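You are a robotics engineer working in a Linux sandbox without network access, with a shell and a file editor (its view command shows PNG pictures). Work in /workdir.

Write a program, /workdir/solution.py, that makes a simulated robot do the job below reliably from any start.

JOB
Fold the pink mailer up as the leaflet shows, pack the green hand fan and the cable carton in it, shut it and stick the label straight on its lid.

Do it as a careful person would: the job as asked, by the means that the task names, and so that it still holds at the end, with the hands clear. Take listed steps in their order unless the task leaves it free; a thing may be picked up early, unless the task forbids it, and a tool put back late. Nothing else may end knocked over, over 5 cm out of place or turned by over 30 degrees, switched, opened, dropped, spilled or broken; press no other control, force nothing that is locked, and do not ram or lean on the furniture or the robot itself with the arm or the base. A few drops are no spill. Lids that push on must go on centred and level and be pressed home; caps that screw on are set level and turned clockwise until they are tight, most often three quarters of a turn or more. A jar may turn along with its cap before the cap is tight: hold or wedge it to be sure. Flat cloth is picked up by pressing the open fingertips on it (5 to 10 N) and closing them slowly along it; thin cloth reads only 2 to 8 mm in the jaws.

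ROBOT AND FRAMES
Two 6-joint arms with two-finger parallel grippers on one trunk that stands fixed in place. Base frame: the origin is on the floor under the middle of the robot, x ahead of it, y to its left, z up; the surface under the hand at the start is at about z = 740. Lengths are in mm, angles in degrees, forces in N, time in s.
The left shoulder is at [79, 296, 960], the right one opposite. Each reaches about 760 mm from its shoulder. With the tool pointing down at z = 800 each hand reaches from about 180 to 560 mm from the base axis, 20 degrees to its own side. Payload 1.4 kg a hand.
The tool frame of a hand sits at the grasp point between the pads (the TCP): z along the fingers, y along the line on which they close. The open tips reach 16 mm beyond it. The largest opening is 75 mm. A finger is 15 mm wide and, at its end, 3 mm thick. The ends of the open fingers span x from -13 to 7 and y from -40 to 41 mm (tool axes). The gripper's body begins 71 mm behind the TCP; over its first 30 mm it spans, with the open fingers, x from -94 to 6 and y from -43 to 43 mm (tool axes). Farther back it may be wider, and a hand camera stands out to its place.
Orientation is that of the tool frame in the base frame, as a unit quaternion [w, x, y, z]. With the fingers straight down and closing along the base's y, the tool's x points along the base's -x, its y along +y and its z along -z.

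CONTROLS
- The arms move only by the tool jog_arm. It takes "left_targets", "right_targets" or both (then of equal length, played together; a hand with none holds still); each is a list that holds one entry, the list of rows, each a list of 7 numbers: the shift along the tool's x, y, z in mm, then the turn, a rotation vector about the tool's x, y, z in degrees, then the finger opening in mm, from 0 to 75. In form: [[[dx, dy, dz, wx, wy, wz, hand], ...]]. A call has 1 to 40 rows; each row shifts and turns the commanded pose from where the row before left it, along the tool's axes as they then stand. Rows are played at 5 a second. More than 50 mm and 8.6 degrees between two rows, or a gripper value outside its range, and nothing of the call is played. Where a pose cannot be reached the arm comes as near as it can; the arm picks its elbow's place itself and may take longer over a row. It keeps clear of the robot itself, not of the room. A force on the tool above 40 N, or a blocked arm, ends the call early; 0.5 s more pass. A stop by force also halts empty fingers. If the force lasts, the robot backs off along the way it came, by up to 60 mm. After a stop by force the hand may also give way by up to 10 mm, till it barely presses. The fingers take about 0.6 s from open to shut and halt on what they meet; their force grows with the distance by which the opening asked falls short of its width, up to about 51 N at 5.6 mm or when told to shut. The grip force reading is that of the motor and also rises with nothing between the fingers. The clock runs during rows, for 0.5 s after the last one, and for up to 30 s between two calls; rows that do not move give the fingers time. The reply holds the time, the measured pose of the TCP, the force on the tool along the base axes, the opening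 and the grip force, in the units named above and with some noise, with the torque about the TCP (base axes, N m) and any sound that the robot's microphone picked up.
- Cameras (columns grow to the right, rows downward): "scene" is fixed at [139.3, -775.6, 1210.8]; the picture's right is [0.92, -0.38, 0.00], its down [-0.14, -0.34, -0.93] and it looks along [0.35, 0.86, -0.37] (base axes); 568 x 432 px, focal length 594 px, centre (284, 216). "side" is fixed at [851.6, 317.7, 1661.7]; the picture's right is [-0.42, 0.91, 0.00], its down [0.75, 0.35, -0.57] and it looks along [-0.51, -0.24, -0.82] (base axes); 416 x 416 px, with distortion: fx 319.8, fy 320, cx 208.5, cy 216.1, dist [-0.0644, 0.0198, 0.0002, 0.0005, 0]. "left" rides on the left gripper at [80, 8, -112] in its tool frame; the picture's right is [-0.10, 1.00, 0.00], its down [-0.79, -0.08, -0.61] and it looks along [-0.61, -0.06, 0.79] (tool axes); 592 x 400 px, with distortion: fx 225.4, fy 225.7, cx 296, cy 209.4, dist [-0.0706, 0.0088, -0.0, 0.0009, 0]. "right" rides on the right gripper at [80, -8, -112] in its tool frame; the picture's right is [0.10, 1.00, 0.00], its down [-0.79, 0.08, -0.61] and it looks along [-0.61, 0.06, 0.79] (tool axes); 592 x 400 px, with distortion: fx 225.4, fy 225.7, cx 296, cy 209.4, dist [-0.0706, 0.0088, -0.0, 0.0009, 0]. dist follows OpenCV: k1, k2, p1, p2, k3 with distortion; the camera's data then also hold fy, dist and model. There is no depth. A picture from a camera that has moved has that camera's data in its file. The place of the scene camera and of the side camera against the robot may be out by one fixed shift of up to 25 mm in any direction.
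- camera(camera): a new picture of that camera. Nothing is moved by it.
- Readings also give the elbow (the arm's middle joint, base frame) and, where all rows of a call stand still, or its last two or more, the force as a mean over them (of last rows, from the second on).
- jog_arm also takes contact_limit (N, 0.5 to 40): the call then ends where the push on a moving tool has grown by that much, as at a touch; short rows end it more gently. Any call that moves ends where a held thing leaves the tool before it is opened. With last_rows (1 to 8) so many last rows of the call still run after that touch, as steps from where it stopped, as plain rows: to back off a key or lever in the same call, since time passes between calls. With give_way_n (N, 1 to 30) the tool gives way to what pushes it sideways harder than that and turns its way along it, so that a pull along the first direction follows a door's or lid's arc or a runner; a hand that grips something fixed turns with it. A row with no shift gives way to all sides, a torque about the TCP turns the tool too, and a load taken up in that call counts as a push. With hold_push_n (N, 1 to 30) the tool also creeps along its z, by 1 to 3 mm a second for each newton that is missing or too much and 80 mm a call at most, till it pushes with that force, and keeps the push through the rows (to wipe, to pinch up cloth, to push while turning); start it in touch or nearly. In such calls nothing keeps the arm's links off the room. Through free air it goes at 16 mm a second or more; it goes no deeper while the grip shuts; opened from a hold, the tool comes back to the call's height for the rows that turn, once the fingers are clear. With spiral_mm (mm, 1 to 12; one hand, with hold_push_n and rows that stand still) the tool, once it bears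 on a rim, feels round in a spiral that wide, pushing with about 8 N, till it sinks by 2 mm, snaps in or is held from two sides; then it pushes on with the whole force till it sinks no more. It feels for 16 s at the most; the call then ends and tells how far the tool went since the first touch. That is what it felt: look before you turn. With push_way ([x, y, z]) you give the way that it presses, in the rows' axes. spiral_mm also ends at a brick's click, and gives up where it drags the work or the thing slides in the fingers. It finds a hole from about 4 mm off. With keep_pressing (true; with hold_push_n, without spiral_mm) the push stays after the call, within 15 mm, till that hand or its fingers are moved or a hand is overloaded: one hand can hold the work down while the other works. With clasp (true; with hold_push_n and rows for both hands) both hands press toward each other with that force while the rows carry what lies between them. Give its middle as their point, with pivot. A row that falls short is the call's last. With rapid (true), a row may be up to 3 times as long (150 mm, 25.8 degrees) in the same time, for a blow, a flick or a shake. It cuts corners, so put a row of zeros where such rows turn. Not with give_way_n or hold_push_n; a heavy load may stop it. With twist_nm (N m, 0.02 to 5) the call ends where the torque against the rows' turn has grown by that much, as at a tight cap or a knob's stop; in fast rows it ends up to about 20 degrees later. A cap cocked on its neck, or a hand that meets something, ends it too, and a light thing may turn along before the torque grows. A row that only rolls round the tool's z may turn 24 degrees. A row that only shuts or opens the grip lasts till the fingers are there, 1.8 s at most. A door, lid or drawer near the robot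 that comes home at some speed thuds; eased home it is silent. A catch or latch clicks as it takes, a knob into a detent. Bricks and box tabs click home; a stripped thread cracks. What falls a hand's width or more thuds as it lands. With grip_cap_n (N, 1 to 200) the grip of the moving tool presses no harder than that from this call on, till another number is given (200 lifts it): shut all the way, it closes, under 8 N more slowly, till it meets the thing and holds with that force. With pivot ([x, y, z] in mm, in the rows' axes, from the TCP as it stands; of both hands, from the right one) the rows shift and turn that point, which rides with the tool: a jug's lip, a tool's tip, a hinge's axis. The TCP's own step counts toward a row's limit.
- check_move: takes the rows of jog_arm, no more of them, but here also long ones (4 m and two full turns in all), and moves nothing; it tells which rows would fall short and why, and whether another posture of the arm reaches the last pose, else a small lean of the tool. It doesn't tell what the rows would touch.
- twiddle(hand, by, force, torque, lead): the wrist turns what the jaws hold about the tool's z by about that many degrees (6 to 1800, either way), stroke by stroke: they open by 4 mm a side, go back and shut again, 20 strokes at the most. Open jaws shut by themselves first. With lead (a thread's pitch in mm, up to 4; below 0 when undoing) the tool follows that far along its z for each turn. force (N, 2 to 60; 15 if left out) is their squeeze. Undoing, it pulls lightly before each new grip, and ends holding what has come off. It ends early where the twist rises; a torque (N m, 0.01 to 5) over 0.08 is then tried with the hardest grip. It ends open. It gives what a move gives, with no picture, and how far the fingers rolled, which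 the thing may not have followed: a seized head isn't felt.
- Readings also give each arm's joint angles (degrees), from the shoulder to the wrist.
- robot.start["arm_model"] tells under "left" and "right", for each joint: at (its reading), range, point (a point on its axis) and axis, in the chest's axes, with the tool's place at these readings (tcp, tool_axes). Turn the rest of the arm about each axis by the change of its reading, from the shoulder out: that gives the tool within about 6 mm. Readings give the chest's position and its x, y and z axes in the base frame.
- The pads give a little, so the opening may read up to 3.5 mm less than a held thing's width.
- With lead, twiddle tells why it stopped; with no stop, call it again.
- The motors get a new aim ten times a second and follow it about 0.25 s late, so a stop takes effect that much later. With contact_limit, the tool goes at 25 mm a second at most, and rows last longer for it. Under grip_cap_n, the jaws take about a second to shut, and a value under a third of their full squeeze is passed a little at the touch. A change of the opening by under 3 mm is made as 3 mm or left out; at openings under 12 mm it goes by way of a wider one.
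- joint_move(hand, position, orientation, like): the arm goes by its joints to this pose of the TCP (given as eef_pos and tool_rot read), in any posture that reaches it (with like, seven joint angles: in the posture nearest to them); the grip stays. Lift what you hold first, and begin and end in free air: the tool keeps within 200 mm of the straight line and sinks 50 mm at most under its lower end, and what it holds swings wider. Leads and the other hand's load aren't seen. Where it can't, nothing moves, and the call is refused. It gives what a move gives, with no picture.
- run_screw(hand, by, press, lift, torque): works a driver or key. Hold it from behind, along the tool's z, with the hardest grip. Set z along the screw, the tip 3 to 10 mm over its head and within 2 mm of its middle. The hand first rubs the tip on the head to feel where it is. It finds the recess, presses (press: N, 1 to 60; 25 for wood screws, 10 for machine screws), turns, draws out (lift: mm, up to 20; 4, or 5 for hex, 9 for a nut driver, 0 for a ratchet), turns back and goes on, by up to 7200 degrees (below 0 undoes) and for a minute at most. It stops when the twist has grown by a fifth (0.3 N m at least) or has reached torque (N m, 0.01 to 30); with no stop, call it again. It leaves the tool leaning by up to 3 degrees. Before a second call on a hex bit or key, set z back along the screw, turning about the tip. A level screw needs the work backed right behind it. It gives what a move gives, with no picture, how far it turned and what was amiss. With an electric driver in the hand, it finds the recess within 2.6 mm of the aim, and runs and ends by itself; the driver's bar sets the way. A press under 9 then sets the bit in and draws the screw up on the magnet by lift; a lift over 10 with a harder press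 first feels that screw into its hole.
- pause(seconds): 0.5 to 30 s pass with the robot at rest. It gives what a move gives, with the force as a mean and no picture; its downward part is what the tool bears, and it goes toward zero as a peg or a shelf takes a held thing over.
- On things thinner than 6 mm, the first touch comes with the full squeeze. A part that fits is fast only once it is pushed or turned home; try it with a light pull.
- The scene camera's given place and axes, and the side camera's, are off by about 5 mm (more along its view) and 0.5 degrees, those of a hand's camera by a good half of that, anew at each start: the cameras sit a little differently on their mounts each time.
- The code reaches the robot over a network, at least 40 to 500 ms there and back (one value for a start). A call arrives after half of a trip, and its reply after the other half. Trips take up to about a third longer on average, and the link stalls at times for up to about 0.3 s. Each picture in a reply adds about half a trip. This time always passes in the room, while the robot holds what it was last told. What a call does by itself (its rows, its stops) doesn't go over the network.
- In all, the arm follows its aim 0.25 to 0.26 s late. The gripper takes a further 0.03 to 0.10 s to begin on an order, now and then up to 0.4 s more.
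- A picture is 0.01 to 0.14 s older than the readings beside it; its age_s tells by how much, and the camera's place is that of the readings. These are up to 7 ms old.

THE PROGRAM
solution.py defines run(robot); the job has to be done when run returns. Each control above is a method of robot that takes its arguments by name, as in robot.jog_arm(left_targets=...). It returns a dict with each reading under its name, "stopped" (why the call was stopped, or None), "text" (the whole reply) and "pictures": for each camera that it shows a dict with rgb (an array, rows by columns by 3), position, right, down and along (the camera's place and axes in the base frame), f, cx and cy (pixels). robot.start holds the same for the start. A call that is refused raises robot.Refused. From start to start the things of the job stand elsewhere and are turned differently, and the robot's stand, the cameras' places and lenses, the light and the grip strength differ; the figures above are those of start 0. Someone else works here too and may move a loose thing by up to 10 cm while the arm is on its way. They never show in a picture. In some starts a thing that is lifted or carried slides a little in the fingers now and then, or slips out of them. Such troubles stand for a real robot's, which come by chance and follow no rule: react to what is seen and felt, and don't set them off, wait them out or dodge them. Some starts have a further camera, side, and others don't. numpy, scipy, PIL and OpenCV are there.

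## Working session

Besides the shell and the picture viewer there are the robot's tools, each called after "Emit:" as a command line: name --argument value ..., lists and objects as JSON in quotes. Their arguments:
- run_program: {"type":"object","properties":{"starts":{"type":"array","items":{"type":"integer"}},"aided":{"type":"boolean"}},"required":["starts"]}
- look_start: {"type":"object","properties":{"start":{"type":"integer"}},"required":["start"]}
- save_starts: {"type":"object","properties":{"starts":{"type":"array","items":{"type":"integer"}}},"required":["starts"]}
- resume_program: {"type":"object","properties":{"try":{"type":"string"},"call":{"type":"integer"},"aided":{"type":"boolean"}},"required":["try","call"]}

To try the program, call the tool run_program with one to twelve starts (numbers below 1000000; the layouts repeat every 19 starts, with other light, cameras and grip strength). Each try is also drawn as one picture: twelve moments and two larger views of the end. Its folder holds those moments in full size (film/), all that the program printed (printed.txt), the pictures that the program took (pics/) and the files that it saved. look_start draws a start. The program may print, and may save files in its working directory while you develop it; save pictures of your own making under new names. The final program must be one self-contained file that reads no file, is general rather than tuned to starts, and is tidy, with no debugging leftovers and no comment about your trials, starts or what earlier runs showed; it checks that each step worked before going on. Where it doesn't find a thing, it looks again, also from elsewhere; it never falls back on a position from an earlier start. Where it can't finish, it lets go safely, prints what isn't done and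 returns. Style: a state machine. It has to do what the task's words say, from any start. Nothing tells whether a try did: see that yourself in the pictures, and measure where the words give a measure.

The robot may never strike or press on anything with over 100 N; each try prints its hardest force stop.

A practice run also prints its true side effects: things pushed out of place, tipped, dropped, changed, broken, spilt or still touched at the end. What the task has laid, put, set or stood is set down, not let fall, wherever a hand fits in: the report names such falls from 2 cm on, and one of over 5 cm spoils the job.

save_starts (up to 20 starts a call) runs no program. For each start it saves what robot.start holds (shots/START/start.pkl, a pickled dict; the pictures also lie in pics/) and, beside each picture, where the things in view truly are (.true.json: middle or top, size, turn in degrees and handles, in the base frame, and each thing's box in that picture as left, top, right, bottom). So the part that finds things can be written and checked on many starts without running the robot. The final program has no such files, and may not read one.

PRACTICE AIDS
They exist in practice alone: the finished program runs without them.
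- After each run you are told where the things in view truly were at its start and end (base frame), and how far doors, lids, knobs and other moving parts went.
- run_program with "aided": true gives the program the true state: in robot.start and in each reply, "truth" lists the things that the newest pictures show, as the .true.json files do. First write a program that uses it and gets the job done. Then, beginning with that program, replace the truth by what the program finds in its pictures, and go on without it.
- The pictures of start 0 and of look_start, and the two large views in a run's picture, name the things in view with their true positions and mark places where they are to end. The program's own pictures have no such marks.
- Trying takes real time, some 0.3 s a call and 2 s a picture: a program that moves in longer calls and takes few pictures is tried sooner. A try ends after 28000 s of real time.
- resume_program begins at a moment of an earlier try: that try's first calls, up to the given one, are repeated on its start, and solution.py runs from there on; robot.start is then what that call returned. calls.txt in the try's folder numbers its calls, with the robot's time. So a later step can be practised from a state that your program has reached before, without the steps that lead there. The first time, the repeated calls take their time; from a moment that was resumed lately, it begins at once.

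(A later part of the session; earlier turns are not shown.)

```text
truly, parts that move: pink mailer right outer wall turns from 90 (shut) to 0 (open) degrees: -0 at the start, -0.1 to 90.3 on the way, 89.6 at the end; pink mailer right front ear turns from 90 (shut) to 0 (open) degrees: -0 at the start, -21.3 to 151.2 on the way, 90 at the end; pink mailer right wall top turns from 90 (shut) to 0 (open) degrees: 0 at the start, 0 to 90.4 on the way, 88.9 at the end; pink mailer right inner wall turns from 90 (shut) to 0 (open) degrees: 0 at the start, 0 to 111 on the way, 90.5 at the end; pink mailer left front ear turns from 90 (shut) to 0 (open) degrees: -0 at the start, -21.3 to 158.2 on the way, 89.5 at the end; pink mailer front wall turns from 90 (shut) to 0 (open) degrees: 0 at the start, 0 to 145.8 on the way, 89.3 at the end; pink mailer right back ear turns from 90 (shut) to 0 (open) degrees: 0 at the start, -31.2 to 157.2 on the way, 90 at the end; pink mailer left wall top turns from 90 (shut) to 0 (open) degrees: 0 at the start, 0 to 99.4 on the way, 90.5 at the end
done press_label t=907 0 troubles

start 121: the program ran to its end; ended at 880 s after 584 calls; force stops 0; side effects: none; picture: runs/105_start121/film.png
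truly, at the start (base frame, mm): pink mailer middle [357.0, -175.0, 741.0], turned -103.0 degrees; green hand fan middle [465.0, 271.0, 761.0], turned 48.0 degrees; pink mailer inside top [361.0, -176.0, 743.0], turned -103.0 degrees; cable carton middle [546.0, 35.0, 749.0], turned 129.0 degrees; label middle [486.0, -446.0, 815.0], turned -113.0 degrees; pink mailer right outer wall middle [322.0, -321.0, 741.0], turned to -0.0 degrees (shut 90.0, open 0.0); pink mailer back wall middle [454.0, -198.0, 741.0], turned to -0.0 degrees (shut 90.0, open 0.0); pink mailer right back ear middle [420.0, -331.0, 741.0], turned to 0.0 degrees (shut 90.0, open 0.0); pink mailer front wall middle [261.0, -152.0, 741.0], turned to 0.0 degrees (shut 90.0, open 0.0); pink mailer right front ear middle [230.0, -286.0, 741.0], turned to -0.0 degrees (shut 90.0, open 0.0); pink mailer right wall top middle [312.0, -361.0, 741.0], turned to 0.0 degrees (shut 90.0, open 0.0); pink mailer right inner wall middle [303.0, -400.0, 741.0], turned to 0.0 degrees (shut 90.0, open 0.0); pink mailer lid middle [548.0, -220.0, 741.0], turned to -0.0 degrees (shut 90.0, open 0.0); pink mailer right lid wing middle [518.0, -347.0, 741.0], turned to 0.0 degrees (shut 90.0, open 0.0); pink mailer left outer wall middle [392.0, -28.0, 741.0], turned to 0.0 degrees (shut 90.0, open 0.0); pink mailer left back ear middle [484.0, -63.0, 741.0], turned to 0.0 degrees (shut 90.0, open 0.0)
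truly, at the end (base frame, mm): green hand fan middle [383.0, 31.0, 764.0], turned 176.0 degrees; label middle [389.0, 22.0, 820.0], turned -92.0 degrees; pink mailer left wall top middle [387.0, 131.0, 817.0], turned to 90.0 degrees (shut 90.0, open 0.0); pink mailer right wall top middle [382.0, -89.0, 817.0], turned to 89.4 degrees (shut 90.0, open 0.0); pink mailer left outer wall middle [387.0, 135.0, 779.0], turned to 89.6 degrees (shut 90.0, open 0.0); pink mailer right outer wall middle [382.0, -92.0, 779.0], turned to 89.6 degrees (shut 90.0, open 0.0); pink mailer right lid wing middle [382.0, -80.0, 790.0], turned to 92.2 degrees (shut 90.0, open 0.0); pink mailer right inner wall middle [382.0, -85.0, 780.0], turned to 90.0 degrees (shut 90.0, open 0.0); pink mailer lid middle [385.0, 21.0, 818.0], turned to 87.5 degrees (shut 90.0, open 0.0); pink mailer tuck flap middle [325.0, 23.0, 786.0], turned to 92.2 degrees (shut 90.0, open 0.0); pink mailer front wall middle [323.0, 23.0, 779.0], turned to 89.3 degrees (shut 90.0, open 0.0); pink mailer back wall middle [445.0, 20.0, 779.0], turned to 90.9 degrees (shut 90.0, open 0.0); label feeder middle [516.0, -459.0, 777.0], turned -113.0 degrees
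truly, parts that move: pink mailer right outer wall turns from 90 (shut) to 0 (open) degrees: -0 at the start, -0.1 to 90.3 on the way, 89.6 at the end; pink mailer back wall turns from 90 (shut) to 0 (open) degrees: -0 at the start, -1.1 to 150.8 on the way, 90.9 at the end; pink mailer right back ear turns from 90 (shut) to 0 (open) degrees: 0 at the start, -37.4 to 157.4 on the way, 89.6 at the end; pink mailer front wall turns from 90 (shut) to 0 (open) degrees: 0 at the start, 0 to 147.2 on the way, 89.3 at the end; pink mailer right front ear turns from 90 (shut) to 0 (open) degrees: -0 at the start, -25.2 to 150 on the way, 89.6 at the end; pink mailer right wall top turns from 90 (shut) to 0 (open) degrees: 0 at the start, 0 to 91 on the way, 89.4 at the end; pink mailer right inner wall turns from 90 (shut) to 0 (open) degrees: 0 at the start, 0 to 110.8 on the way, 90 at the end; pink mailer lid turns from 90 (shut) to 0 (open) degrees: -0 at the start, -5.6 to 87.8 on the way, 87.5 at the end
done press_label t=880 0 troubles

start 122: the program ran to its end; ended at 813 s after 588 calls; force stops 0; side effects: none; picture: runs/105_start122/film.png
truly, at the start (base frame, mm): pink mailer middle [316.0, 0.0, 741.0], turned -79.0 degrees; green hand fan middle [347.0, 365.0, 761.0], turned -149.0 degrees; pink mailer inside top [320.0, 1.0, 743.0], turned -79.0 degrees; cable carton middle [561.0, 283.0, 749.0], turned -143.0 degrees; label middle [605.0, -279.0, 815.0], turned -115.0 degrees; pink mailer right outer wall middle [346.0, -148.0, 741.0], turned to -0.0 degrees (shut 90.0, open 0.0); pink mailer right front ear middle [247.0, -154.0, 741.0], turned to -0.0 degrees (shut 90.0, open 0.0); pink mailer right wall top middle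 [354.0, -188.0, 741.0], turned to 0.0 degrees (shut 90.0, open 0.0); pink mailer right back ear middle [439.0, -116.0, 741.0], turned to 0.0 degrees (shut 90.0, open 0.0); pink mailer front wall middle [219.0, -19.0, 741.0], turned to 0.0 degrees (shut 90.0, open 0.0); pink mailer back wall middle [414.0, 19.0, 741.0], turned to -0.0 degrees (shut 90.0, open 0.0); pink mailer right inner wall middle [362.0, -228.0, 741.0], turned to 0.0 degrees (shut 90.0, open 0.0); pink mailer right lid wing middle [534.0, -90.0, 741.0], turned to 0.0 degrees (shut 90.0, open 0.0); pink mailer lid middle [509.0, 38.0, 741.0], turned to -0.0 degrees (shut 90.0, open 0.0); pink mailer left outer wall middle [287.0, 148.0, 741.0], turned to 0.0 degrees (shut 90.0, open 0.0); pink mailer left front ear middle [194.0, 116.0, 741.0], turned to -0.0 degrees (shut 90.0, open 0.0)
truly, at the end (base frame, mm): green hand fan middle [378.0, 76.0, 764.0], turned 178.0 degrees; label middle [384.0, 66.0, 820.0], turned -92.0 degrees; pink mailer left wall top middle [380.0, 176.0, 817.0], turned to 90.0 degrees (shut 90.0, open 0.0); pink mailer right wall top middle [377.0, -44.0, 817.0], turned to 89.9 degrees (shut 90.0, open 0.0); pink mailer left outer wall middle [380.0, 180.0, 779.0], turned to 89.6 degrees (shut 90.0, open 0.0); pink mailer left lid wing middle [379.0, 168.0, 790.0], turned to 90.0 degrees (shut 90.0, open 0.0); pink mailer right outer wall middle [377.0, -47.0, 779.0], turned to 89.6 degrees (shut 90.0, open 0.0); pink mailer right lid wing middle [377.0, -35.0, 790.0], turned to 91.8 degrees (shut 90.0, open 0.0); pink mailer right inner wall middle [377.0, -40.0, 780.0], turned to 89.5 degrees (shut 90.0, open 0.0); pink mailer lid middle [379.0, 66.0, 818.0], turned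 to 87.4 degrees (shut 90.0, open 0.0); pink mailer tuck flap middle [320.0, 67.0, 786.0], turned to 92.2 degrees (shut 90.0, open 0.0); pink mailer back wall middle [439.0, 65.0, 779.0], turned to 90.9 degrees (shut 90.0, open 0.0); pink mailer front wall middle [317.0, 67.0, 779.0], turned to 89.3 degrees (shut 90.0, open 0.0); label feeder middle [634.0, -293.0, 777.0], turned -115.0 degrees
truly, parts that move: pink mailer right outer wall turns from 90 (shut) to 0 (open) degrees: -0 at the start, -0.1 to 90.3 on the way, 89.6 at the end; pink mailer right front ear turns from 90 (shut) to 0 (open) degrees: -0 at the start, -26.1 to 153.1 on the way, 89.6 at the end; pink mailer right wall top turns from 90 (shut) to 0 (open) degrees: 0 at the start, 0 to 91.3 on the way, 89.9 at the end; pink mailer right back ear turns from 90 (shut) to 0 (open) degrees: 0 at the start, -39.3 to 153.2 on the way, 89.6 at the end; pink mailer front wall turns from 90 (shut) to 0 (open) degrees: 0 at the start, 0 to 147.5 on the way, 89.3 at the end; pink mailer back wall turns from 90 (shut) to 0 (open) degrees: -0 at the start, -1.2 to 151.4 on the way, 90.9 at the end; pink mailer right inner wall turns from 90 (shut) to 0 (open) degrees: 0 at the start, 0 to 111.3 on the way, 89.5 at the end; pink mailer right lid wing turns from 90 (shut) to 0 (open) degrees: 0 at the start, 0 to 172 on the way, 91.8 at the end
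done press_label t=813 0 troubles

start 124: the program ran to its end; ended at 888 s after 634 calls; force stops 0; side effects: none; picture: runs/105_start124/film.png
truly, at the start (base frame, mm): pink mailer middle [442.0, -86.0, 741.0], turned -122.0 degrees; green hand fan middle [428.0, 334.0, 761.0], turned 174.0 degrees; pink mailer inside top [445.0, -88.0, 743.0], turned -122.0 degrees; cable carton middle [733.0, 152.0, 749.0], turned -118.0 degrees; label middle [629.0, -447.0, 815.0], turned -70.0 degrees; pink mailer right outer wall middle [363.0, -214.0, 741.0], turned to -0.0 degrees (shut 90.0, open 0.0); pink mailer right wall top middle [341.0, -249.0, 741.0], turned to 0.0 degrees (shut 90.0, open 0.0); pink mailer right front ear middle [287.0, -151.0, 741.0], turned to -0.0 degrees (shut 90.0, open 0.0); pink mailer right inner wall middle [320.0, -283.0, 741.0], turned to 0.0 degrees (shut 90.0, open 0.0); pink mailer right back ear middle [453.0, -254.0, 741.0], turned to 0.0 degrees (shut 90.0, open 0.0); pink mailer left front ear middle [431.0, 83.0, 741.0], turned to -0.0 degrees (shut 90.0, open 0.0); pink mailer front wall middle [358.0, -34.0, 741.0], turned to 0.0 degrees (shut 90.0, open 0.0); pink mailer back wall middle [526.0, -138.0, 741.0], turned to -0.0 degrees (shut 90.0, open 0.0); pink mailer right lid wing middle [541.0, -300.0, 741.0], turned to 0.0 degrees (shut 90.0, open 0.0); pink mailer left outer wall middle [521.0, 43.0, 741.0], turned to 0.0 degrees (shut 90.0, open 0.0); pink mailer left wall top middle [543.0, 78.0, 741.0], turned to 0.0 degrees (shut 90.0, open 0.0)
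truly, at the end (base frame, mm): label middle [385.0, 15.0, 816.0], turned -91.0 degrees; pink mailer left wall top middle [384.0, 120.0, 816.0], turned to 91.0 degrees (shut 90.0, open 0.0); pink mailer right wall top middle [381.0, -100.0, 817.0], turned to 88.9 degrees (shut 90.0, open 0.0); pink mailer left outer wall middle [384.0, 123.0, 779.0], turned to 89.6 degrees (shut 90.0, open 0.0); pink mailer right outer wall middle [381.0, -104.0, 779.0], turned to 89.6 degrees (shut 90.0, open 0.0); pink mailer left inner wall middle [384.0, 116.0, 779.0], turned to 88.5 degrees (shut 90.0, open 0.0); pink mailer right lid wing middle [382.0, -91.0, 786.0], turned to 92.2 degrees (shut 90.0, open 0.0); pink mailer right inner wall middle [381.0, -97.0, 780.0], turned to 90.6 degrees (shut 90.0, open 0.0); pink mailer lid middle [383.0, 10.0, 814.0], turned to 91.2 degrees (shut 90.0, open 0.0); pink mailer tuck flap middle [323.0, 11.0, 778.0], turned to 88.5 degrees (shut 90.0, open 0.0); pink mailer back wall middle [443.0, 9.0, 779.0], turned to 91.0 degrees (shut 90.0, open 0.0); pink mailer front wall middle [320.0, 11.0, 779.0], turned to 89.3 degrees (shut 90.0, open 0.0); label feeder middle [660.0, -436.0, 777.0], turned -70.0 degrees
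truly, parts that move: pink mailer right outer wall turns from 90 (shut) to 0 (open) degrees: -0 at the start, -0.1 to 90.3 on the way, 89.6 at the end; pink mailer right wall top turns from 90 (shut) to 0 (open) degrees: 0 at the start, 0 to 90.5 on the way, 88.9 at the end; pink mailer right front ear turns from 90 (shut) to 0 (open) degrees: -0 at the start, -22.5 to 153 on the way, 90 at the end; pink mailer right inner wall turns from 90 (shut) to 0 (open) degrees: 0 at the start, 0 to 111.7 on the way, 90.6 at the end; pink mailer right back ear turns from 90 (shut) to 0 (open) degrees: 0 at the start, -33.9 to 154.6 on the way, 90 at the end; pink mailer left front ear turns from 90 (shut) to 0 (open) degrees: -0 at the start, -22.5 to 156.2 on the way, 89.5 at the end; pink mailer front wall turns from 90 (shut) to 0 (open) degrees: 0 at the start, 0 to 146.2 on the way, 89.3 at the end; pink mailer back wall turns from 90 (shut) to 0 (open) degrees: -0 at the start, -1.3 to 149.9 on the way, 91 at the end
done press_label t=888 0 troubles

start 126: the program ran to its end; ended at 926 s after 583 calls; force stops 0; side effects: none; picture: runs/105_start126/film.png
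truly, at the start (base frame, mm): pink mailer middle [358.0, -121.0, 741.0], turned -89.0 degrees; green hand fan middle [324.0, 396.0, 761.0], turned -133.0 degrees; pink mailer inside top [362.0, -121.0, 743.0], turned -89.0 degrees; cable carton middle [487.0, 158.0, 749.0], turned 4.0 degrees; label middle [503.0, -381.0, 815.0], turned -66.0 degrees; pink mailer right outer wall middle [361.0, -272.0, 741.0], turned to -0.0 degrees (shut 90.0, open 0.0); pink mailer right front ear middle [263.0, -260.0, 741.0], turned to -0.0 degrees (shut 90.0, open 0.0); pink mailer right wall top middle [362.0, -313.0, 741.0], turned to 0.0 degrees (shut 90.0, open 0.0); pink mailer front wall middle [259.0, -123.0, 741.0], turned to 0.0 degrees (shut 90.0, open 0.0); pink mailer right back ear middle [458.0, -256.0, 741.0], turned to 0.0 degrees (shut 90.0, open 0.0); pink mailer right inner wall middle [363.0, -353.0, 741.0], turned to 0.0 degrees (shut 90.0, open 0.0); pink mailer back wall middle [457.0, -119.0, 741.0], turned to -0.0 degrees (shut 90.0, open 0.0); pink mailer right lid wing middle [557.0, -247.0, 741.0], turned to 0.0 degrees (shut 90.0, open 0.0); label feeder middle [533.0, -368.0, 777.0], turned -66.0 degrees; pink mailer lid middle [554.0, -117.0, 741.0], turned to -0.0 degrees (shut 90.0, open 0.0); pink mailer left front ear middle [257.0, 15.0, 741.0], turned to -0.0 degrees (shut 90.0, open 0.0)
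truly, at the end (base frame, mm): green hand fan middle [374.0, 72.0, 764.0], turned 177.0 degrees; label middle [384.0, 65.0, 820.0], turned -91.0 degrees; pink mailer left wall top middle [380.0, 173.0, 817.0], turned to 90.3 degrees (shut 90.0, open 0.0); pink mailer right wall top middle [377.0, -47.0, 817.0], turned to 89.6 degrees (shut 90.0, open 0.0); pink mailer left outer wall middle [380.0, 176.0, 779.0], turned to 89.6 degrees (shut 90.0, open 0.0); pink mailer left lid wing middle [379.0, 164.0, 790.0], turned to 90.9 degrees (shut 90.0, open 0.0); pink mailer right outer wall middle [377.0, -51.0, 779.0], turned to 89.6 degrees (shut 90.0, open 0.0); pink mailer right lid wing middle [377.0, -38.0, 790.0], turned to 92.8 degrees (shut 90.0, open 0.0); pink mailer right inner wall middle [377.0, -44.0, 780.0], turned to 89.8 degrees (shut 90.0, open 0.0); pink mailer lid middle [379.0, 63.0, 818.0], turned to 87.4 degrees (shut 90.0, open 0.0); pink mailer tuck flap middle [320.0, 63.0, 786.0], turned to 92.2 degrees (shut 90.0, open 0.0); pink mailer front wall middle [317.0, 63.0, 779.0], turned to 89.3 degrees (shut 90.0, open 0.0); pink mailer back wall middle [439.0, 62.0, 779.0], turned to 91.0 degrees (shut 90.0, open 0.0); label feeder middle [533.0, -368.0, 777.0], turned -66.0 degrees; mailer leaflet middle [785.0, 22.0, 873.0], turned -92.0 degrees
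truly, parts that move: pink mailer right outer wall turns from 90 (shut) to 0 (open) degrees: -0 at the start, -0.1 to 90.3 on the way, 89.6 at the end; pink mailer right front ear turns from 90 (shut) to 0 (open) degrees: -0 at the start, -24.2 to 150.9 on the way, 89.5 at the end; pink mailer right wall top turns from 90 (shut) to 0 (open) degrees: 0 at the start, 0 to 91.2 on the way, 89.6 at the end; pink mailer front wall turns from 90 (shut) to 0 (open) degrees: 0 at the start, 0 to 146.9 on the way, 89.3 at the end; pink mailer right back ear turns from 90 (shut) to 0 (open) degrees: 0 at the start, -36.7 to 160 on the way, 89.6 at the end; pink mailer right inner wall turns from 90 (shut) to 0 (open) degrees: 0 at the start, 0 to 110.9 on the way, 89.8 at the end; pink mailer back wall turns from 90 (shut) to 0 (open) degrees: -0 at the start, -1.1 to 150.6 on the way, 91 at the end; pink mailer right lid wing turns from 90 (shut) to 0 (open) degrees: 0 at the start, 0 to 172 on the way, 92.8 at the end
done press_label t=926 2 troubles

start 127: the program ran to its end; ended at 966 s after 616 calls; force stops 0; side effects: none; picture: runs/105_start127/film.png
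truly, at the start (base frame, mm): pink mailer middle [306.0, -161.0, 741.0], turned -113.0 degrees; green hand fan middle [311.0, 274.0, 761.0], turned -21.0 degrees; pink mailer inside top [310.0, -162.0, 743.0], turned -113.0 degrees; cable carton middle [471.0, 235.0, 749.0], turned 108.0 degrees; label middle [493.0, -437.0, 815.0], turned -105.0 degrees; pink mailer right back ear middle [343.0, -326.0, 741.0], turned to 0.0 degrees (shut 90.0, open 0.0); pink mailer left front ear middle [270.0, 4.0, 741.0], turned to -0.0 degrees (shut 90.0, open 0.0); pink mailer back wall middle [398.0, -199.0, 741.0], turned to -0.0 degrees (shut 90.0, open 0.0); pink mailer right lid wing middle [437.0, -357.0, 741.0], turned to 0.0 degrees (shut 90.0, open 0.0); pink mailer right outer wall middle [248.0, -300.0, 741.0], turned to -0.0 degrees (shut 90.0, open 0.0); pink mailer left wall top middle [381.0, 16.0, 741.0], turned to 0.0 degrees (shut 90.0, open 0.0); pink mailer left outer wall middle [365.0, -22.0, 741.0], turned to 0.0 degrees (shut 90.0, open 0.0); pink mailer left inner wall middle [396.0, 53.0, 741.0], turned to 0.0 degrees (shut 90.0, open 0.0); pink mailer lid middle [488.0, -237.0, 741.0], turned to -0.0 degrees (shut 90.0, open 0.0); pink mailer right wall top middle [232.0, -338.0, 741.0], turned to 0.0 degrees (shut 90.0, open 0.0); pink mailer right inner wall middle [217.0, -375.0, 741.0], turned to 0.0 degrees (shut 90.0, open 0.0)
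truly, at the end (base frame, mm): green hand fan middle [380.0, 31.0, 764.0], turned 179.0 degrees; label middle [388.0, 26.0, 820.0], turned -92.0 degrees; pink mailer left wall top middle [384.0, 135.0, 816.0], turned to 90.8 degrees (shut 90.0, open 0.0); pink mailer right wall top middle [379.0, -86.0, 817.0], turned to 89.4 degrees (shut 90.0, open 0.0); pink mailer left outer wall middle [384.0, 138.0, 779.0], turned to 89.6 degrees (shut 90.0, open 0.0); pink mailer left lid wing middle [383.0, 125.0, 790.0], turned to 93.0 degrees (shut 90.0, open 0.0); pink mailer right outer wall middle [379.0, -89.0, 779.0], turned to 89.6 degrees (shut 90.0, open 0.0); pink mailer right lid wing middle [379.0, -76.0, 790.0], turned to 92.9 degrees (shut 90.0, open 0.0); pink mailer right inner wall middle [379.0, -82.0, 780.0], turned to 90.1 degrees (shut 90.0, open 0.0); pink mailer lid middle [381.0, 25.0, 818.0], turned to 87.6 degrees (shut 90.0, open 0.0); pink mailer tuck flap middle [322.0, 26.0, 785.0], turned to 92.1 degrees (shut 90.0, open 0.0); pink mailer back wall middle [442.0, 23.0, 779.0], turned to 91.0 degrees (shut 90.0, open 0.0); pink mailer front wall middle [319.0, 26.0, 779.0], turned to 89.3 degrees (shut 90.0, open 0.0); label feeder middle [525.0, -445.0, 777.0], turned -105.0 degrees; mailer leaflet middle [791.0, -152.0, 873.0], turned -98.0 degrees
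truly, parts that move: pink mailer right back ear turns from 90 (shut) to 0 (open) degrees: 0 at the start, -37.1 to 154.6 on the way, 90 at the end; pink mailer left front ear turns from 90 (shut) to 0 (open) degrees: -0 at the start, -27.2 to 152.6 on the way, 89.5 at the end; pink mailer back wall turns from 90 (shut) to 0 (open) degrees: -0 at the start, -1.1 to 150.7 on the way, 91 at the end; pink mailer right lid wing turns from 90 (shut) to 0 (open) degrees: 0 at the start, 0 to 172 on the way, 92.9 at the end; pink mailer right outer wall turns from 90 (shut) to 0 (open) degrees: -0 at the start, -0.1 to 90.3 on the way, 89.6 at the end; pink mailer left wall top turns from 90 (shut) to 0 (open) degrees: 0 at the start, 0 to 99.4 on the way, 90.8 at the end; pink mailer left outer wall turns from 90 (shut) to 0 (open) degrees: 0 at the start, -0.1 to 90.3 on the way, 89.6 at the end; pink mailer left inner wall turns from 90 (shut) to 0 (open) degrees: 0 at the start, 0 to 107.5 on the way, 88.6 at the end
done press_label t=966 0 troubles

start 128: the program ran to its end; ended at 1076 s after 744 calls; force stops 0; side effects: mb label is still touched; picture: runs/105_start128/film.png
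truly, at the start (base frame, mm): pink mailer middle [351.0, 18.0, 741.0], turned -56.0 degrees; green hand fan middle [257.0, 363.0, 761.0], turned 169.0 degrees; pink mailer inside top [355.0, 20.0, 743.0], turned -56.0 degrees; cable carton middle [427.0, 356.0, 749.0], turned 126.0 degrees; label middle [546.0, -324.0, 815.0], turned -67.0 degrees; pink mailer left back ear middle [357.0, 187.0, 741.0], turned to 0.0 degrees (shut 90.0, open 0.0); pink mailer left lid wing middle [443.0, 235.0, 741.0], turned to 0.0 degrees (shut 90.0, open 0.0); pink mailer left inner wall middle [223.0, 212.0, 741.0], turned to 0.0 degrees (shut 90.0, open 0.0); pink mailer left wall top middle [245.0, 178.0, 742.0], turned to -0.0 degrees (shut 90.0, open 0.0); pink mailer front wall middle [269.0, -36.0, 742.0], turned to -0.0 degrees (shut 90.0, open 0.0); pink mailer left outer wall middle [268.0, 144.0, 742.0], turned to 0.0 degrees (shut 90.0, open 0.0); pink mailer right front ear middle [346.0, -151.0, 742.0], turned to -0.0 degrees (shut 90.0, open 0.0); pink mailer left front ear middle [194.0, 79.0, 742.0], turned to -0.0 degrees (shut 90.0, open 0.0); pink mailer right outer wall middle [435.0, -108.0, 741.0], turned to 0.0 degrees (shut 90.0, open 0.0); pink mailer back wall middle [434.0, 73.0, 741.0], turned to 0.0 degrees (shut 90.0, open 0.0); pink mailer lid middle [515.0, 127.0, 741.0], turned to -0.0 degrees (shut 90.0, open 0.0)
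truly, at the end (base frame, mm): label middle [352.0, -179.0, 826.0], turned 179.0 degrees; pink mailer left wall top middle [382.0, 127.0, 816.0], turned to 91.3 degrees (shut 90.0, open 0.0); pink mailer right wall top middle [376.0, -93.0, 817.0], turned to 89.0 degrees (shut 90.0, open 0.0); pink mailer left outer wall middle [382.0, 131.0, 779.0], turned to 89.6 degrees (shut 90.0, open 0.0); pink mailer right outer wall middle [376.0, -96.0, 779.0], turned to 89.6 degrees (shut 90.0, open 0.0); pink mailer left lid wing middle [383.0, 120.0, 786.0], turned to 89.2 degrees (shut 90.0, open 0.0); pink mailer right lid wing middle [377.0, -84.0, 786.0], turned to 91.6 degrees (shut 90.0, open 0.0); pink mailer right inner wall middle [376.0, -89.0, 780.0], turned to 90.5 degrees (shut 90.0, open 0.0); pink mailer left inner wall middle [382.0, 124.0, 779.0], turned to 88.1 degrees (shut 90.0, open 0.0); pink mailer lid middle [379.0, 17.0, 814.0], turned to 91.2 degrees (shut 90.0, open 0.0); pink mailer tuck flap middle [320.0, 19.0, 778.0], turned to 88.5 degrees (shut 90.0, open 0.0); pink mailer front wall middle [317.0, 19.0, 779.0], turned to 89.3 degrees (shut 90.0, open 0.0); pink mailer back wall middle [439.0, 16.0, 779.0], turned to 91.0 degrees (shut 90.0, open 0.0); label feeder middle [576.0, -311.0, 777.0], turned -67.0 degrees; mailer leaflet middle [804.0, -82.0, 873.0], turned -85.0 degrees
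truly, parts that move: pink mailer left back ear turns from 90 (shut) to 0 (open) degrees: 0 at the start, -32.6 to 155.3 on the way, 89.6 at the end; pink mailer left lid wing turns from 90 (shut) to 0 (open) degrees: 0 at the start, -2.9 to 172 on the way, 89.2 at the end; pink mailer left inner wall turns from 90 (shut) to 0 (open) degrees: 0 at the start, 0 to 108.7 on the way, 88.1 at the end; pink mailer left wall top turns from 90 (shut) to 0 (open) degrees: -0 at the start, -0 to 99.4 on the way, 91.3 at the end; pink mailer front wall turns from 90 (shut) to 0 (open) degrees: -0 at the start, -0 to 146.2 on the way, 89.3 at the end; pink mailer left outer wall turns from 90 (shut) to 0 (open) degrees: 0 at the start, -0.1 to 90.3 on the way, 89.6 at the end; pink mailer right front ear turns from 90 (shut) to 0 (open) degrees: -0 at the start, -22.4 to 153.1 on the way, 90 at the end; pink mailer left front ear turns from 90 (shut) to 0 (open) degrees: -0 at the start, -22.4 to 157.1 on the way, 89.5 at the end
press_label press_label t=1076 5 troubles

start 129: the program ran to its end; ended at 1006 s after 651 calls; force stops 1, the hardest at 40 N; side effects: none; picture: runs/105_start129/film.png
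truly, at the start (base frame, mm): pink mailer middle [427.0, -104.0, 741.0], turned -97.0 degrees; green hand fan middle [533.0, 200.0, 761.0], turned -5.0 degrees; pink mailer inside top [431.0, -105.0, 743.0], turned -97.0 degrees; cable carton middle [346.0, 206.0, 749.0], turned -7.0 degrees; label middle [650.0, -397.0, 815.0], turned -119.0 degrees; pink mailer left front ear middle [347.0, 44.0, 741.0], turned to -0.0 degrees (shut 90.0, open 0.0); pink mailer left wall top middle [450.0, 86.0, 741.0], turned to 0.0 degrees (shut 90.0, open 0.0); pink mailer left outer wall middle [445.0, 46.0, 741.0], turned to -0.0 degrees (shut 90.0, open 0.0); pink mailer left inner wall middle [455.0, 126.0, 741.0], turned to 0.0 degrees (shut 90.0, open 0.0); pink mailer front wall middle [329.0, -92.0, 741.0], turned to 0.0 degrees (shut 90.0, open 0.0); pink mailer right front ear middle [314.0, -229.0, 741.0], turned to -0.0 degrees (shut 90.0, open 0.0); pink mailer left back ear middle [541.0, 21.0, 741.0], turned to 0.0 degrees (shut 90.0, open 0.0); pink mailer right outer wall middle [409.0, -254.0, 741.0], turned to -0.0 degrees (shut 90.0, open 0.0); pink mailer right wall top middle [404.0, -295.0, 741.0], turned to 0.0 degrees (shut 90.0, open 0.0); pink mailer right inner wall middle [399.0, -335.0, 741.0], turned to 0.0 degrees (shut 90.0, open 0.0); pink mailer back wall middle [526.0, -116.0, 741.0], turned to -0.0 degrees (shut 90.0, open 0.0)
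truly, at the end (base frame, mm): pink mailer middle [377.0, 9.0, 741.0], turned -92.0 degrees; label middle [382.0, 11.0, 820.0], turned -93.0 degrees; pink mailer left wall top middle [382.0, 120.0, 817.0], turned to 75.3 degrees (shut 90.0, open 0.0); pink mailer right wall top middle [373.0, -102.0, 816.0], turned to 93.4 degrees (shut 90.0, open 0.0); pink mailer left outer wall middle [382.0, 122.0, 779.0], turned to 89.0 degrees (shut 90.0, open 0.0); pink mailer right outer wall middle [373.0, -105.0, 779.0], turned to 89.7 degrees (shut 90.0, open 0.0); pink mailer right lid wing middle [373.0, -94.0, 791.0], turned to 89.2 degrees (shut 90.0, open 0.0); pink mailer right inner wall middle [373.0, -98.0, 779.0], turned to 86.3 degrees (shut 90.0, open 0.0); pink mailer left lid wing middle [380.0, 103.0, 792.0], turned to 104.6 degrees (shut 90.0, open 0.0); pink mailer left inner wall middle [381.0, 106.0, 783.0], turned to 88.6 degrees (shut 90.0, open 0.0); pink mailer lid middle [378.0, 9.0, 819.0], turned to 86.7 degrees (shut 90.0, open 0.0); pink mailer tuck flap middle [319.0, 11.0, 787.0], turned to 92.8 degrees (shut 90.0, open 0.0); pink mailer back wall middle [438.0, 6.0, 779.0], turned to 91.0 degrees (shut 90.0, open 0.0); pink mailer front wall middle [316.0, 11.0, 779.0], turned to 89.3 degrees (shut 90.0, open 0.0); label feeder middle [678.0, -413.0, 777.0], turned -120.0 degrees
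truly, parts that move: pink mailer left front ear turns from 90 (shut) to 0 (open) degrees: -0 at the start, -25.9 to 152 on the way, 89.5 at the end; pink mailer left wall top turns from 90 (shut) to 0 (open) degrees: 0 at the start, -0.1 to 99.4 on the way, 75.3 at the end; pink mailer left outer wall turns from 90 (shut) to 0 (open) degrees: -0 at the start, -0.1 to 90.3 on the way, 89 at the end; pink mailer left inner wall turns from 90 (shut) to 0 (open) degrees: 0 at the start, 0 to 110.4 on the way, 88.6 at the end; pink mailer front wall turns from 90 (shut) to 0 (open) degrees: 0 at the start, -0.1 to 147.5 on the way, 89.3 at the end; pink mailer right front ear turns from 90 (shut) to 0 (open) degrees: -0 at the start, -25.9 to 153.2 on the way, 89.7 at the end; pink mailer left back ear turns from 90 (shut) to 0 (open) degrees: 0 at the start, -36.2 to 151.8 on the way, 89.5 at the end; pink mailer right outer wall turns from 90 (shut) to 0 (open) degrees: -0 at the start, -0.1 to 90.3 on the way, 89.7 at the end
done press_label t=1006 1 troubles

start 131: the program ran to its end; ended at 908 s after 664 calls; force stops 0; side effects: none; picture: runs/105_start131/film.png
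truly, at the start (base frame, mm): pink mailer middle [369.0, 76.0, 741.0], turned -88.0 degrees; green hand fan middle [431.0, 439.0, 761.0], turned -150.0 degrees; pink mailer inside top [373.0, 76.0, 743.0], turned -88.0 degrees; cable carton middle [605.0, 401.0, 749.0], turned -83.0 degrees; label middle [514.0, -243.0, 815.0], turned -90.0 degrees; pink mailer left inner wall middle [359.0, 307.0, 741.0], turned to 0.0 degrees (shut 90.0, open 0.0); pink mailer left wall top middle [361.0, 267.0, 741.0], turned to 0.0 degrees (shut 90.0, open 0.0); pink mailer left outer wall middle [362.0, 226.0, 741.0], turned to 0.0 degrees (shut 90.0, open 0.0); pink mailer left front ear middle [265.0, 209.0, 741.0], turned to -0.0 degrees (shut 90.0, open 0.0); pink mailer right front ear middle [277.0, -66.0, 741.0], turned to -0.0 degrees (shut 90.0, open 0.0); pink mailer front wall middle [270.0, 71.0, 741.0], turned to 0.0 degrees (shut 90.0, open 0.0); pink mailer right outer wall middle [375.0, -75.0, 741.0], turned to -0.0 degrees (shut 90.0, open 0.0); pink mailer left back ear middle [461.0, 217.0, 741.0], turned to 0.0 degrees (shut 90.0, open 0.0); pink mailer right wall top middle [377.0, -116.0, 741.0], turned to 0.0 degrees (shut 90.0, open 0.0); pink mailer right inner wall middle [378.0, -156.0, 741.0], turned to 0.0 degrees (shut 90.0, open 0.0); pink mailer right back ear middle [472.0, -58.0, 741.0], turned to 0.0 degrees (shut 90.0, open 0.0)
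truly, at the end (base frame, mm): green hand fan middle [368.0, 135.0, 764.0], turned 180.0 degrees; label middle [376.0, 127.0, 820.0], turned -91.0 degrees; pink mailer left wall top middle [372.0, 235.0, 816.0], turned to 90.4 degrees (shut 90.0, open 0.0); pink mailer right wall top middle [371.0, 15.0, 817.0], turned to 89.6 degrees (shut 90.0, open 0.0); pink mailer left outer wall middle [372.0, 238.0, 779.0], turned to 89.6 degrees (shut 90.0, open 0.0); pink mailer left lid wing middle [372.0, 227.0, 790.0], turned to 90.6 degrees (shut 90.0, open 0.0); pink mailer right outer wall middle [371.0, 11.0, 779.0], turned to 89.6 degrees (shut 90.0, open 0.0); pink mailer right lid wing middle [371.0, 24.0, 790.0], turned to 92.5 degrees (shut 90.0, open 0.0); pink mailer right inner wall middle [371.0, 19.0, 780.0], turned to 89.8 degrees (shut 90.0, open 0.0); pink mailer lid middle [372.0, 125.0, 818.0], turned to 87.3 degrees (shut 90.0, open 0.0); pink mailer tuck flap middle [313.0, 125.0, 786.0], turned to 92.3 degrees (shut 90.0, open 0.0); pink mailer back wall middle [433.0, 125.0, 779.0], turned to 91.0 degrees (shut 90.0, open 0.0); pink mailer front wall middle [310.0, 125.0, 779.0], turned to 89.3 degrees (shut 90.0, open 0.0); label feeder middle [547.0, -243.0, 777.0], turned -90.0 degrees
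truly, parts that move: pink mailer left inner wall turns from 90 (shut) to 0 (open) degrees: 0 at the start, 0 to 107.9 on the way, 89 at the end; pink mailer left wall top turns from 90 (shut) to 0 (open) degrees: 0 at the start, 0 to 99.5 on the way, 90.4 at the end; pink mailer left outer wall turns from 90 (shut) to 0 (open) degrees: 0 at the start, -0.1 to 90.3 on the way, 89.6 at the end; pink mailer left front ear turns from 90 (shut) to 0 (open) degrees: -0 at the start, -22.8 to 156.9 on the way, 89.5 at the end; pink mailer right front ear turns from 90 (shut) to 0 (open) degrees: -0 at the start, -22.8 to 152.4 on the way, 90 at the end; pink mailer front wall turns from 90 (shut) to 0 (open) degrees: 0 at the start, 0 to 146.3 on the way, 89.3 at the end; pink mailer right outer wall turns from 90 (shut) to 0 (open) degrees: -0 at the start, -0.1 to 90.3 on the way, 89.6 at the end; pink mailer left back ear turns from 90 (shut) to 0 (open) degrees: 0 at the start, -35.2 to 153.4 on the way, 89.6 at the end
done press_label t=908 0 troubles

start 132: the program ran to its end; ended at 825 s after 606 calls; force stops 0; side effects: none; picture: runs/105_start132/film.png
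truly, at the start (base frame, mm): pink mailer middle [307.0, 45.0, 741.0], turned -85.0 degrees; green hand fan middle [309.0, 414.0, 761.0], turned -179.0 degrees; pink mailer inside top [311.0, 46.0, 743.0], turned -85.0 degrees; cable carton middle [580.0, 373.0, 749.0], turned 159.0 degrees; label middle [508.0, -278.0, 815.0], turned -109.0 degrees; pink mailer left inner wall middle [288.0, 277.0, 741.0], turned to 0.0 degrees (shut 90.0, open 0.0); pink mailer left wall top middle [291.0, 236.0, 741.0], turned to 0.0 degrees (shut 90.0, open 0.0); pink mailer left outer wall middle [294.0, 196.0, 741.0], turned to 0.0 degrees (shut 90.0, open 0.0); pink mailer front wall middle [208.0, 37.0, 741.0], turned to 0.0 degrees (shut 90.0, open 0.0); pink mailer right front ear middle [220.0, -100.0, 741.0], turned to -0.0 degrees (shut 90.0, open 0.0); pink mailer right outer wall middle [319.0, -105.0, 741.0], turned to -0.0 degrees (shut 90.0, open 0.0); pink mailer left back ear middle [393.0, 190.0, 741.0], turned to 0.0 degrees (shut 90.0, open 0.0); pink mailer left front ear middle [198.0, 175.0, 741.0], turned to -0.0 degrees (shut 90.0, open 0.0); pink mailer right wall top middle [322.0, -146.0, 741.0], turned to 0.0 degrees (shut 90.0, open 0.0); pink mailer back wall middle [405.0, 53.0, 741.0], turned to -0.0 degrees (shut 90.0, open 0.0); pink mailer right back ear middle [415.0, -84.0, 741.0], turned to 0.0 degrees (shut 90.0, open 0.0)
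truly, at the end (base frame, mm): green hand fan middle [385.0, 138.0, 764.0], turned 180.0 degrees; label middle [396.0, 128.0, 820.0], turned -92.0 degrees; pink mailer left wall top middle [393.0, 238.0, 817.0], turned to 90.2 degrees (shut 90.0, open 0.0); pink mailer right wall top middle [389.0, 18.0, 817.0], turned to 88.5 degrees (shut 90.0, open 0.0); pink mailer right outer wall middle [389.0, 15.0, 779.0], turned to 89.6 degrees (shut 90.0, open 0.0); pink mailer right lid wing middle [389.0, 27.0, 790.0], turned to 91.5 degrees (shut 90.0, open 0.0); pink mailer right inner wall middle [390.0, 22.0, 780.0], turned to 90.9 degrees (shut 90.0, open 0.0); pink mailer lid middle [392.0, 128.0, 818.0], turned to 87.5 degrees (shut 90.0, open 0.0); pink mailer tuck flap middle [332.0, 129.0, 786.0], turned to 92.1 degrees (shut 90.0, open 0.0); pink mailer back wall middle [452.0, 127.0, 779.0], turned to 90.9 degrees (shut 90.0, open 0.0); pink mailer front wall middle [329.0, 129.0, 779.0], turned to 89.3 degrees (shut 90.0, open 0.0); label feeder middle [540.0, -289.0, 777.0], turned -109.0 degrees; mailer leaflet middle [813.0, -24.0, 873.0], turned -81.0 degrees
truly, parts that move: pink mailer left inner wall turns from 90 (shut) to 0 (open) degrees: 0 at the start, 0 to 110.8 on the way, 89.1 at the end; pink mailer left wall top turns from 90 (shut) to 0 (open) degrees: 0 at the start, 0 to 99.4 on the way, 90.2 at the end; pink mailer left outer wall turns from 90 (shut) to 0 (open) degrees: 0 at the start, -0.1 to 90.3 on the way, 89.6 at the end; pink mailer front wall turns from 90 (shut) to 0 (open) degrees: 0 at the start, 0 to 143.8 on the way, 89.3 at the end; pink mailer right front ear turns from 90 (shut) to 0 (open) degrees: -0 at the start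, -16.4 to 154.8 on the way, 90 at the end; pink mailer right outer wall turns from 90 (shut) to 0 (open) degrees: -0 at the start, -0.1 to 90.3 on the way, 89.6 at the end; pink mailer left back ear turns from 90 (shut) to 0 (open) degrees: 0 at the start, -36.1 to 151.1 on the way, 89.6 at the end; pink mailer left front ear turns from 90 (shut) to 0 (open) degrees: -0 at the start, -16.4 to 156.5 on the way, 89.5 at the end
done press_label t=825 0 troubles
```

```bash
cd /workdir; for s in 114 128; do echo "--- $s"; grep -A22 "== peel_label" runs/105_start$s/dev.txt | cut -c1-230 | head -22; done; echo; grep -H "^[a-z_ ]*: " runs/105_start12[69]/dev.txt | cut -c1-250; grep -h "label held\|label on lid" runs/105_*/dev.txt | cut -c1-100 | awk '!s[$0]++'
```

```text
--- 114
#334 == peel_label t=762 box[375. 130.  -2.] err[6.1 0.  0. ]
grip (32, 0, 1) [381.1 130. ] -2
label 64 [-2.  -1.3  0.4] [-0.  -0.9  1.6]
#344 == lay_label t=790 box[375. 130.  -2.] err[5.7 0.2 0.2]
label held 59 [-6.1  1.1 -8.9] [ 1.8 27.1  1.1]
#351 == tack_label t=809 box[375. 130.  -2.] err[ 4.2 -1.3  0.3]
#353 == release_label t=817 box[375. 130.  -2.] err[ 4.2 -1.3  0.3]?
#359 == press_label t=830 box[375. 130.  -2.] err[ 4.2 -1.3  0.3]?
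  weak 369 le13/134
  find 13 116 [79.4 -6.9  0.6]
press_label: the mailer has moved
  at 369 ['state', 'press_label', 'step_aside', 'goto', 'travel', 'play'] w 0.0 0.0
#373 trouble box[375. 130.  -2.] err[83.4 -7.9  1. ]?
  find 895 887 [-0.4  0.9  0. ]
#381 recovered box[375. 130.  -2.] err[82.7 -6.2  1. ]?
#381 == press_label t=878 box[375. 130.  -2.] err[82.7 -6.2  1. ]?
ease [[15, 15], [15, 15], [15, 15]]
  weak 384 le56/99
  find 714 712 [ 0.   0.2 -0. ]
  find 571 566 [ 0.4 -0.  -0. ]
label on lid 5 [-15.   -0.1   0.3] [0.  0.  0.3]
press_label: the label does not lie flat and straight
--- 128
#333 == peel_label t=762 box[374.  34.  -2.] err[ 1.6  0.8 -0.4]
grip (32, 0, 1) [375.6  34.8] -2
label 63 [-0.3 -1.7  2.3] [ 0.1 -0.9  2.8]
#343 == lay_label t=790 box[374.  34.  -2.] err[ 1.2  1.7 -0.4]
  weak 348 le89/131
label held 58 [-5.7 -0.9 -9.8] [ 1.8 29.5  0.5]
#350 == tack_label t=810 box[374.  34.  -2.] err[ 0.4  1.8 -0.1]
#352 == release_label t=819 box[374.  34.  -2.] err[ 0.4  1.8 -0.1]?
#358 == press_label t=833 box[374.  34.  -2.] err[ 0.4  1.8 -0.1]?
label on lid 12 [-14.2   0.1   0.3] [-0.   0.  -0.4]
press_label: the label does not lie flat and straight
  at 368 ['state', 'press_label', 'step_aside', 'goto', 'travel', 'play'] w 0.0 0.0
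#372 trouble box[374.  34.  -2.] err[  4.5 -14.9   0.7]?
  find 714 724 [ 0.2 -0.2 -0.1]
#380 recovered box[374.  34.  -2.] err[  5.  -15.    0.5]?
#380 == press_label t=882 box[374.  34.  -2.] err[  5.  -15.    0.5]?
label on lid 12 [-14.3   0.1   0.3] [-0.   0.  -0.3]
press_label: the label does not lie flat and straight
  at 390 ['state', 'press_label', 'step_aside', 'goto', 'travel', 'play'] w 0.0 0.0
#394 trouble box[374.  34.  -2.] err[  4.  -16.    0.6]?
  find 719 712 [ 0.4  0.5 -0.2]
#402 recovered box[374.  34.  -2.] err[  4.1 -14.7   0.5]?

runs/105_start126/dev.txt:release_label: the move cannot be made: right hand would fall short: row 6 (row 6: the arm would meet the other arm; short by 5.0 mm and 0.0 degrees; no clear posture reaches the last pose from here; it does with the tool tu
runs/105_start126/dev.txt:recover: the move cannot be made: right hand would fall short: row 6, 7, 8, 9 (row 6: the arm would meet the other arm; short by 7.0 mm and 0.0 degrees; no clear posture reaches the last pose from here; it does with the tool
runs/105_start129/dev.txt:roll_left_side: the move was stopped: stopped in row 11 (left hand): the force on the tool passed its limit at 40 N (the readings are from after the stop); the commanded pose is now the measured one
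label held 59 [-6.1  1.1 -8.9] [ 1.8 27.1  1.1]
label on lid 5 [-15.   -0.1   0.3] [0.  0.  0.3]
label on lid 5 [-14.6   0.    0.3] [-0.   0.  -0.1]
label on lid 5 [-14.3  -0.    0.3] [-0.  0.  0.]
label on lid 6 [-15.   -0.    0.3] [0.  0.  0.1]
label held 60 [-4.2 -1.7 -8.3] [ 1.7 28.9  0.6]
label on lid 64 [2.6 1.2 2.5] [ 0.3  0.6 -0.5]
label held 59 [-6.3  0.1 -8. ] [ 2.2 29.7  0.3]
label on lid 64 [2.8 2.2 1.8] [ 0.2  0.8 -0.6]
label held 59 [-5.3  3.3 -9. ] [ 1.7 28.2  0.5]
label on lid 64 [2.1 2.7 2.5] [ 0.2  1.  -0.2]
label held 60 [-1.8 -3.  -8.8] [ 2.  27.6  2.1]
label on lid 64 [3.7 1.8 2.5] [ 0.3  1.3 -1.5]
label held 34 [-13.1 -19.6 -26.5] [-6.5 35.8  1.4]
label on lid 64 [ 0.5  5.5 -2.2] [ 0.  -1.9 -0.2]
label held 58 [-7.4 -3.9 -6.9] [ 1.8 30.9  0.5]
label on lid 64 [3.3 2.8 2.8] [ 0.3  0.8 -0.6]
label held 60 [-9.2 -0.5 -7.2] [ 1.8 30.5  0.5]
label on lid 64 [3.7 2.1 2.4] [ 0.2  0.8 -0.6]
label held 58 [-5.7 -0.9 -9.8] [ 1.8 29.5  0.5]
label on lid 12 [-14.2   0.1   0.3] [-0.   0.  -0.4]
label on lid 12 [-14.3   0.1   0.3] [-0.   0.  -0.3]
label on lid 12 [-14.2   0.    0.3] [-0.   0.  -0.2]
label on lid 12 [-14.4   0.    0.3] [-0.   0.  -0.2]
label held 60 [ -3.1  -1.3 -12.7] [ 2.5 22.3  1.7]
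label on lid 64 [1.3 3.3 3.4] [ 0.1  2.2 -1. ]
label held 60 [-3.8  0.8 -8.3] [ 1.6 28.9  0.4]
label on lid 64 [2.1 2.5 2.4] [ 0.3  0.9 -0.3]
label held 59 [-3.8 -3.9 -5.9] [ 2.  32.   0.3]
label on lid 64 [3.  1.1 3.1] [ 0.2  1.  -0.8]
```

```bash
cd /workdir; grep -B3 -A28 "== roll_left_side" runs/105_start129/dev.txt | cut -c1-250 | head -50
```

```text
#240 == fold_left_ears t=539 Lfe=-10/-10 Lbe=-17/-16 Lwin=-3/-3 box[375.  12.  -2.] err[ 1.1 -2.7  0.4]
#247 check Lbe=79/79 box[375.  12.  -2.] err[ 2.  -1.8  0.5]
#254 check Lfe=79/80 box[375.  12.  -2.] err[ 1.8 -2.   0.4]
#254 == roll_left_side t=572 Lfe=79/80 Lbe=79/79 Lwin=-5/-3? box[375.  12.  -2.] err[ 1.8 -2.   0.4]
  weak 264 sc127/190 si284/288 le148/156
#264 check Ltop=13/13 Linn=0/1 box[375.   9.  -2.] err[ 1.2 -1.2  0.3]
  NOTE 272 ['stopped in row 11 (left hand): the force on the tool passed its limit at 40 N (the readings are from after the stop); the commanded pose is now the measured one']
roll_left_side: the move was stopped: stopped in row 11 (left hand): the force on the tool passed its limit at 40 N (the readings are from after the stop); the commanded pose is now the measured one
  at 272 ['state', 'roll_left_side', 'roll_side', 'lock_side', 'do', 'follow', 'play'] w 8.6 8.9
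#276 trouble Lfe=81/90 Lbe=80/90 Lout=0/90 Ltop=12/70 Linn=2/110 box[378.   8.  -2.] err[-1.4 -2.5  0.5]
  find 635 628 [ 1.9  1.1 -0.3]
#288 check Lout=89/90 Ltop=63/69 Linn=86/110 box[377.   9.  -2.] err[ 0.8 -1.3  0.2]
  VISION Lbe 77 is 90
  VISION Linn 86 is 110
#288 recovered Lfe=90/90 Lbe=77/90 Lwin=-3/-3 Lout=89/90 Ltop=63/69 Linn=86/110 box[377.   9.  -2.] err[ 0.8 -1.3  0.2]
#288 == roll_left_side t=639 Lfe=90/90 Lbe=77/90 Lwin=-3/-3 Lout=89/90 Ltop=63/69 Linn=86/110 box[377.   9.  -2.] err[ 0.8 -1.3  0.2]
#291 == pack t=655 Lwin=-3/-3 box[378.   9.  -2.] err[-1.5 -2.3  0.3]
sight fan 0.87 [-2.5 -3. ]
held fan 0.27 [12. -0.] 0
  put fan[-4.  7. 24.] yaw179 tilt4 [373.0, 16.0, 764.0]
in box fan 0.9
   fan[-4.  7. 24.] yaw179 tilt4
sight carton 0.9 [-0.5  0. ]
held carton 0.42 [-0.5 -0. ] 0
  put carton[-1. 52. 40.] yaw-1 tilt4 [378.0, 61.0, 780.0]
in box carton 0.87
   carton[-1. 52. 40.] yaw-1 tilt4
#316 == fold_wings t=734 box[377.   9.  -2.] err[-0.1 -2.5  0. ]
  weak 323 ri60/88
#330 check Rwin=91/92 lid=-0/-2 box[377.   8.  -1.] err[ 1.2 -1.7 -0.5]
#344 check Lwin=92/92 lid=0/-2 box[376.   8.  -2.] err[ 0.9 -1.4  0.1]
#345 == bend_tuck t=820 Lwin=92/92 Rwin=92/92 box[376.   8.  -2.] err[ 0.9 -1.4  0.1]
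#356 check tuck=35/39 lid=2/0 box[376.   8.  -2.] err[ 3.6 -2.4 -0.2]
#356 == shut_lid t=850 tuck=35/39 Lwin=92/92 Rwin=94/92 box[376.   8.  -2.] err[ 3.6 -2.4 -0.2]
#373 check lid=88/86 tuck=90/93 box[376.   8.  -2.] err[-2.1 -1.5  0.1]
  VISION Lwin 92 is 103
#373 == peel_label t=885 box[376.   8.  -2.] err[-2.1 -1.5  0.1]
grip (32, 0, 1) [373.9   6.5] -2
label 62 [-0.3  2.3  1.1] [-0.1 -0.7  0.6]
#383 == lay_label t=915 box[376.   8.  -2.] err[ 0.7 -1.2  0.1]
label held 60 [ -3.1  -1.3 -12.7] [ 2.5 22.3  1.7]
#390 == tack_label t=937 box[378.   8.  -2.] err[-1.8 -1.7  0.2]
#392 == release_label t=947 box[378.   8.  -2.] err[-1.8 -1.7  0.2]
#398 == press_label t=963 box[378.   8.  -2.] err[-1.8 -1.7  0.2]
```

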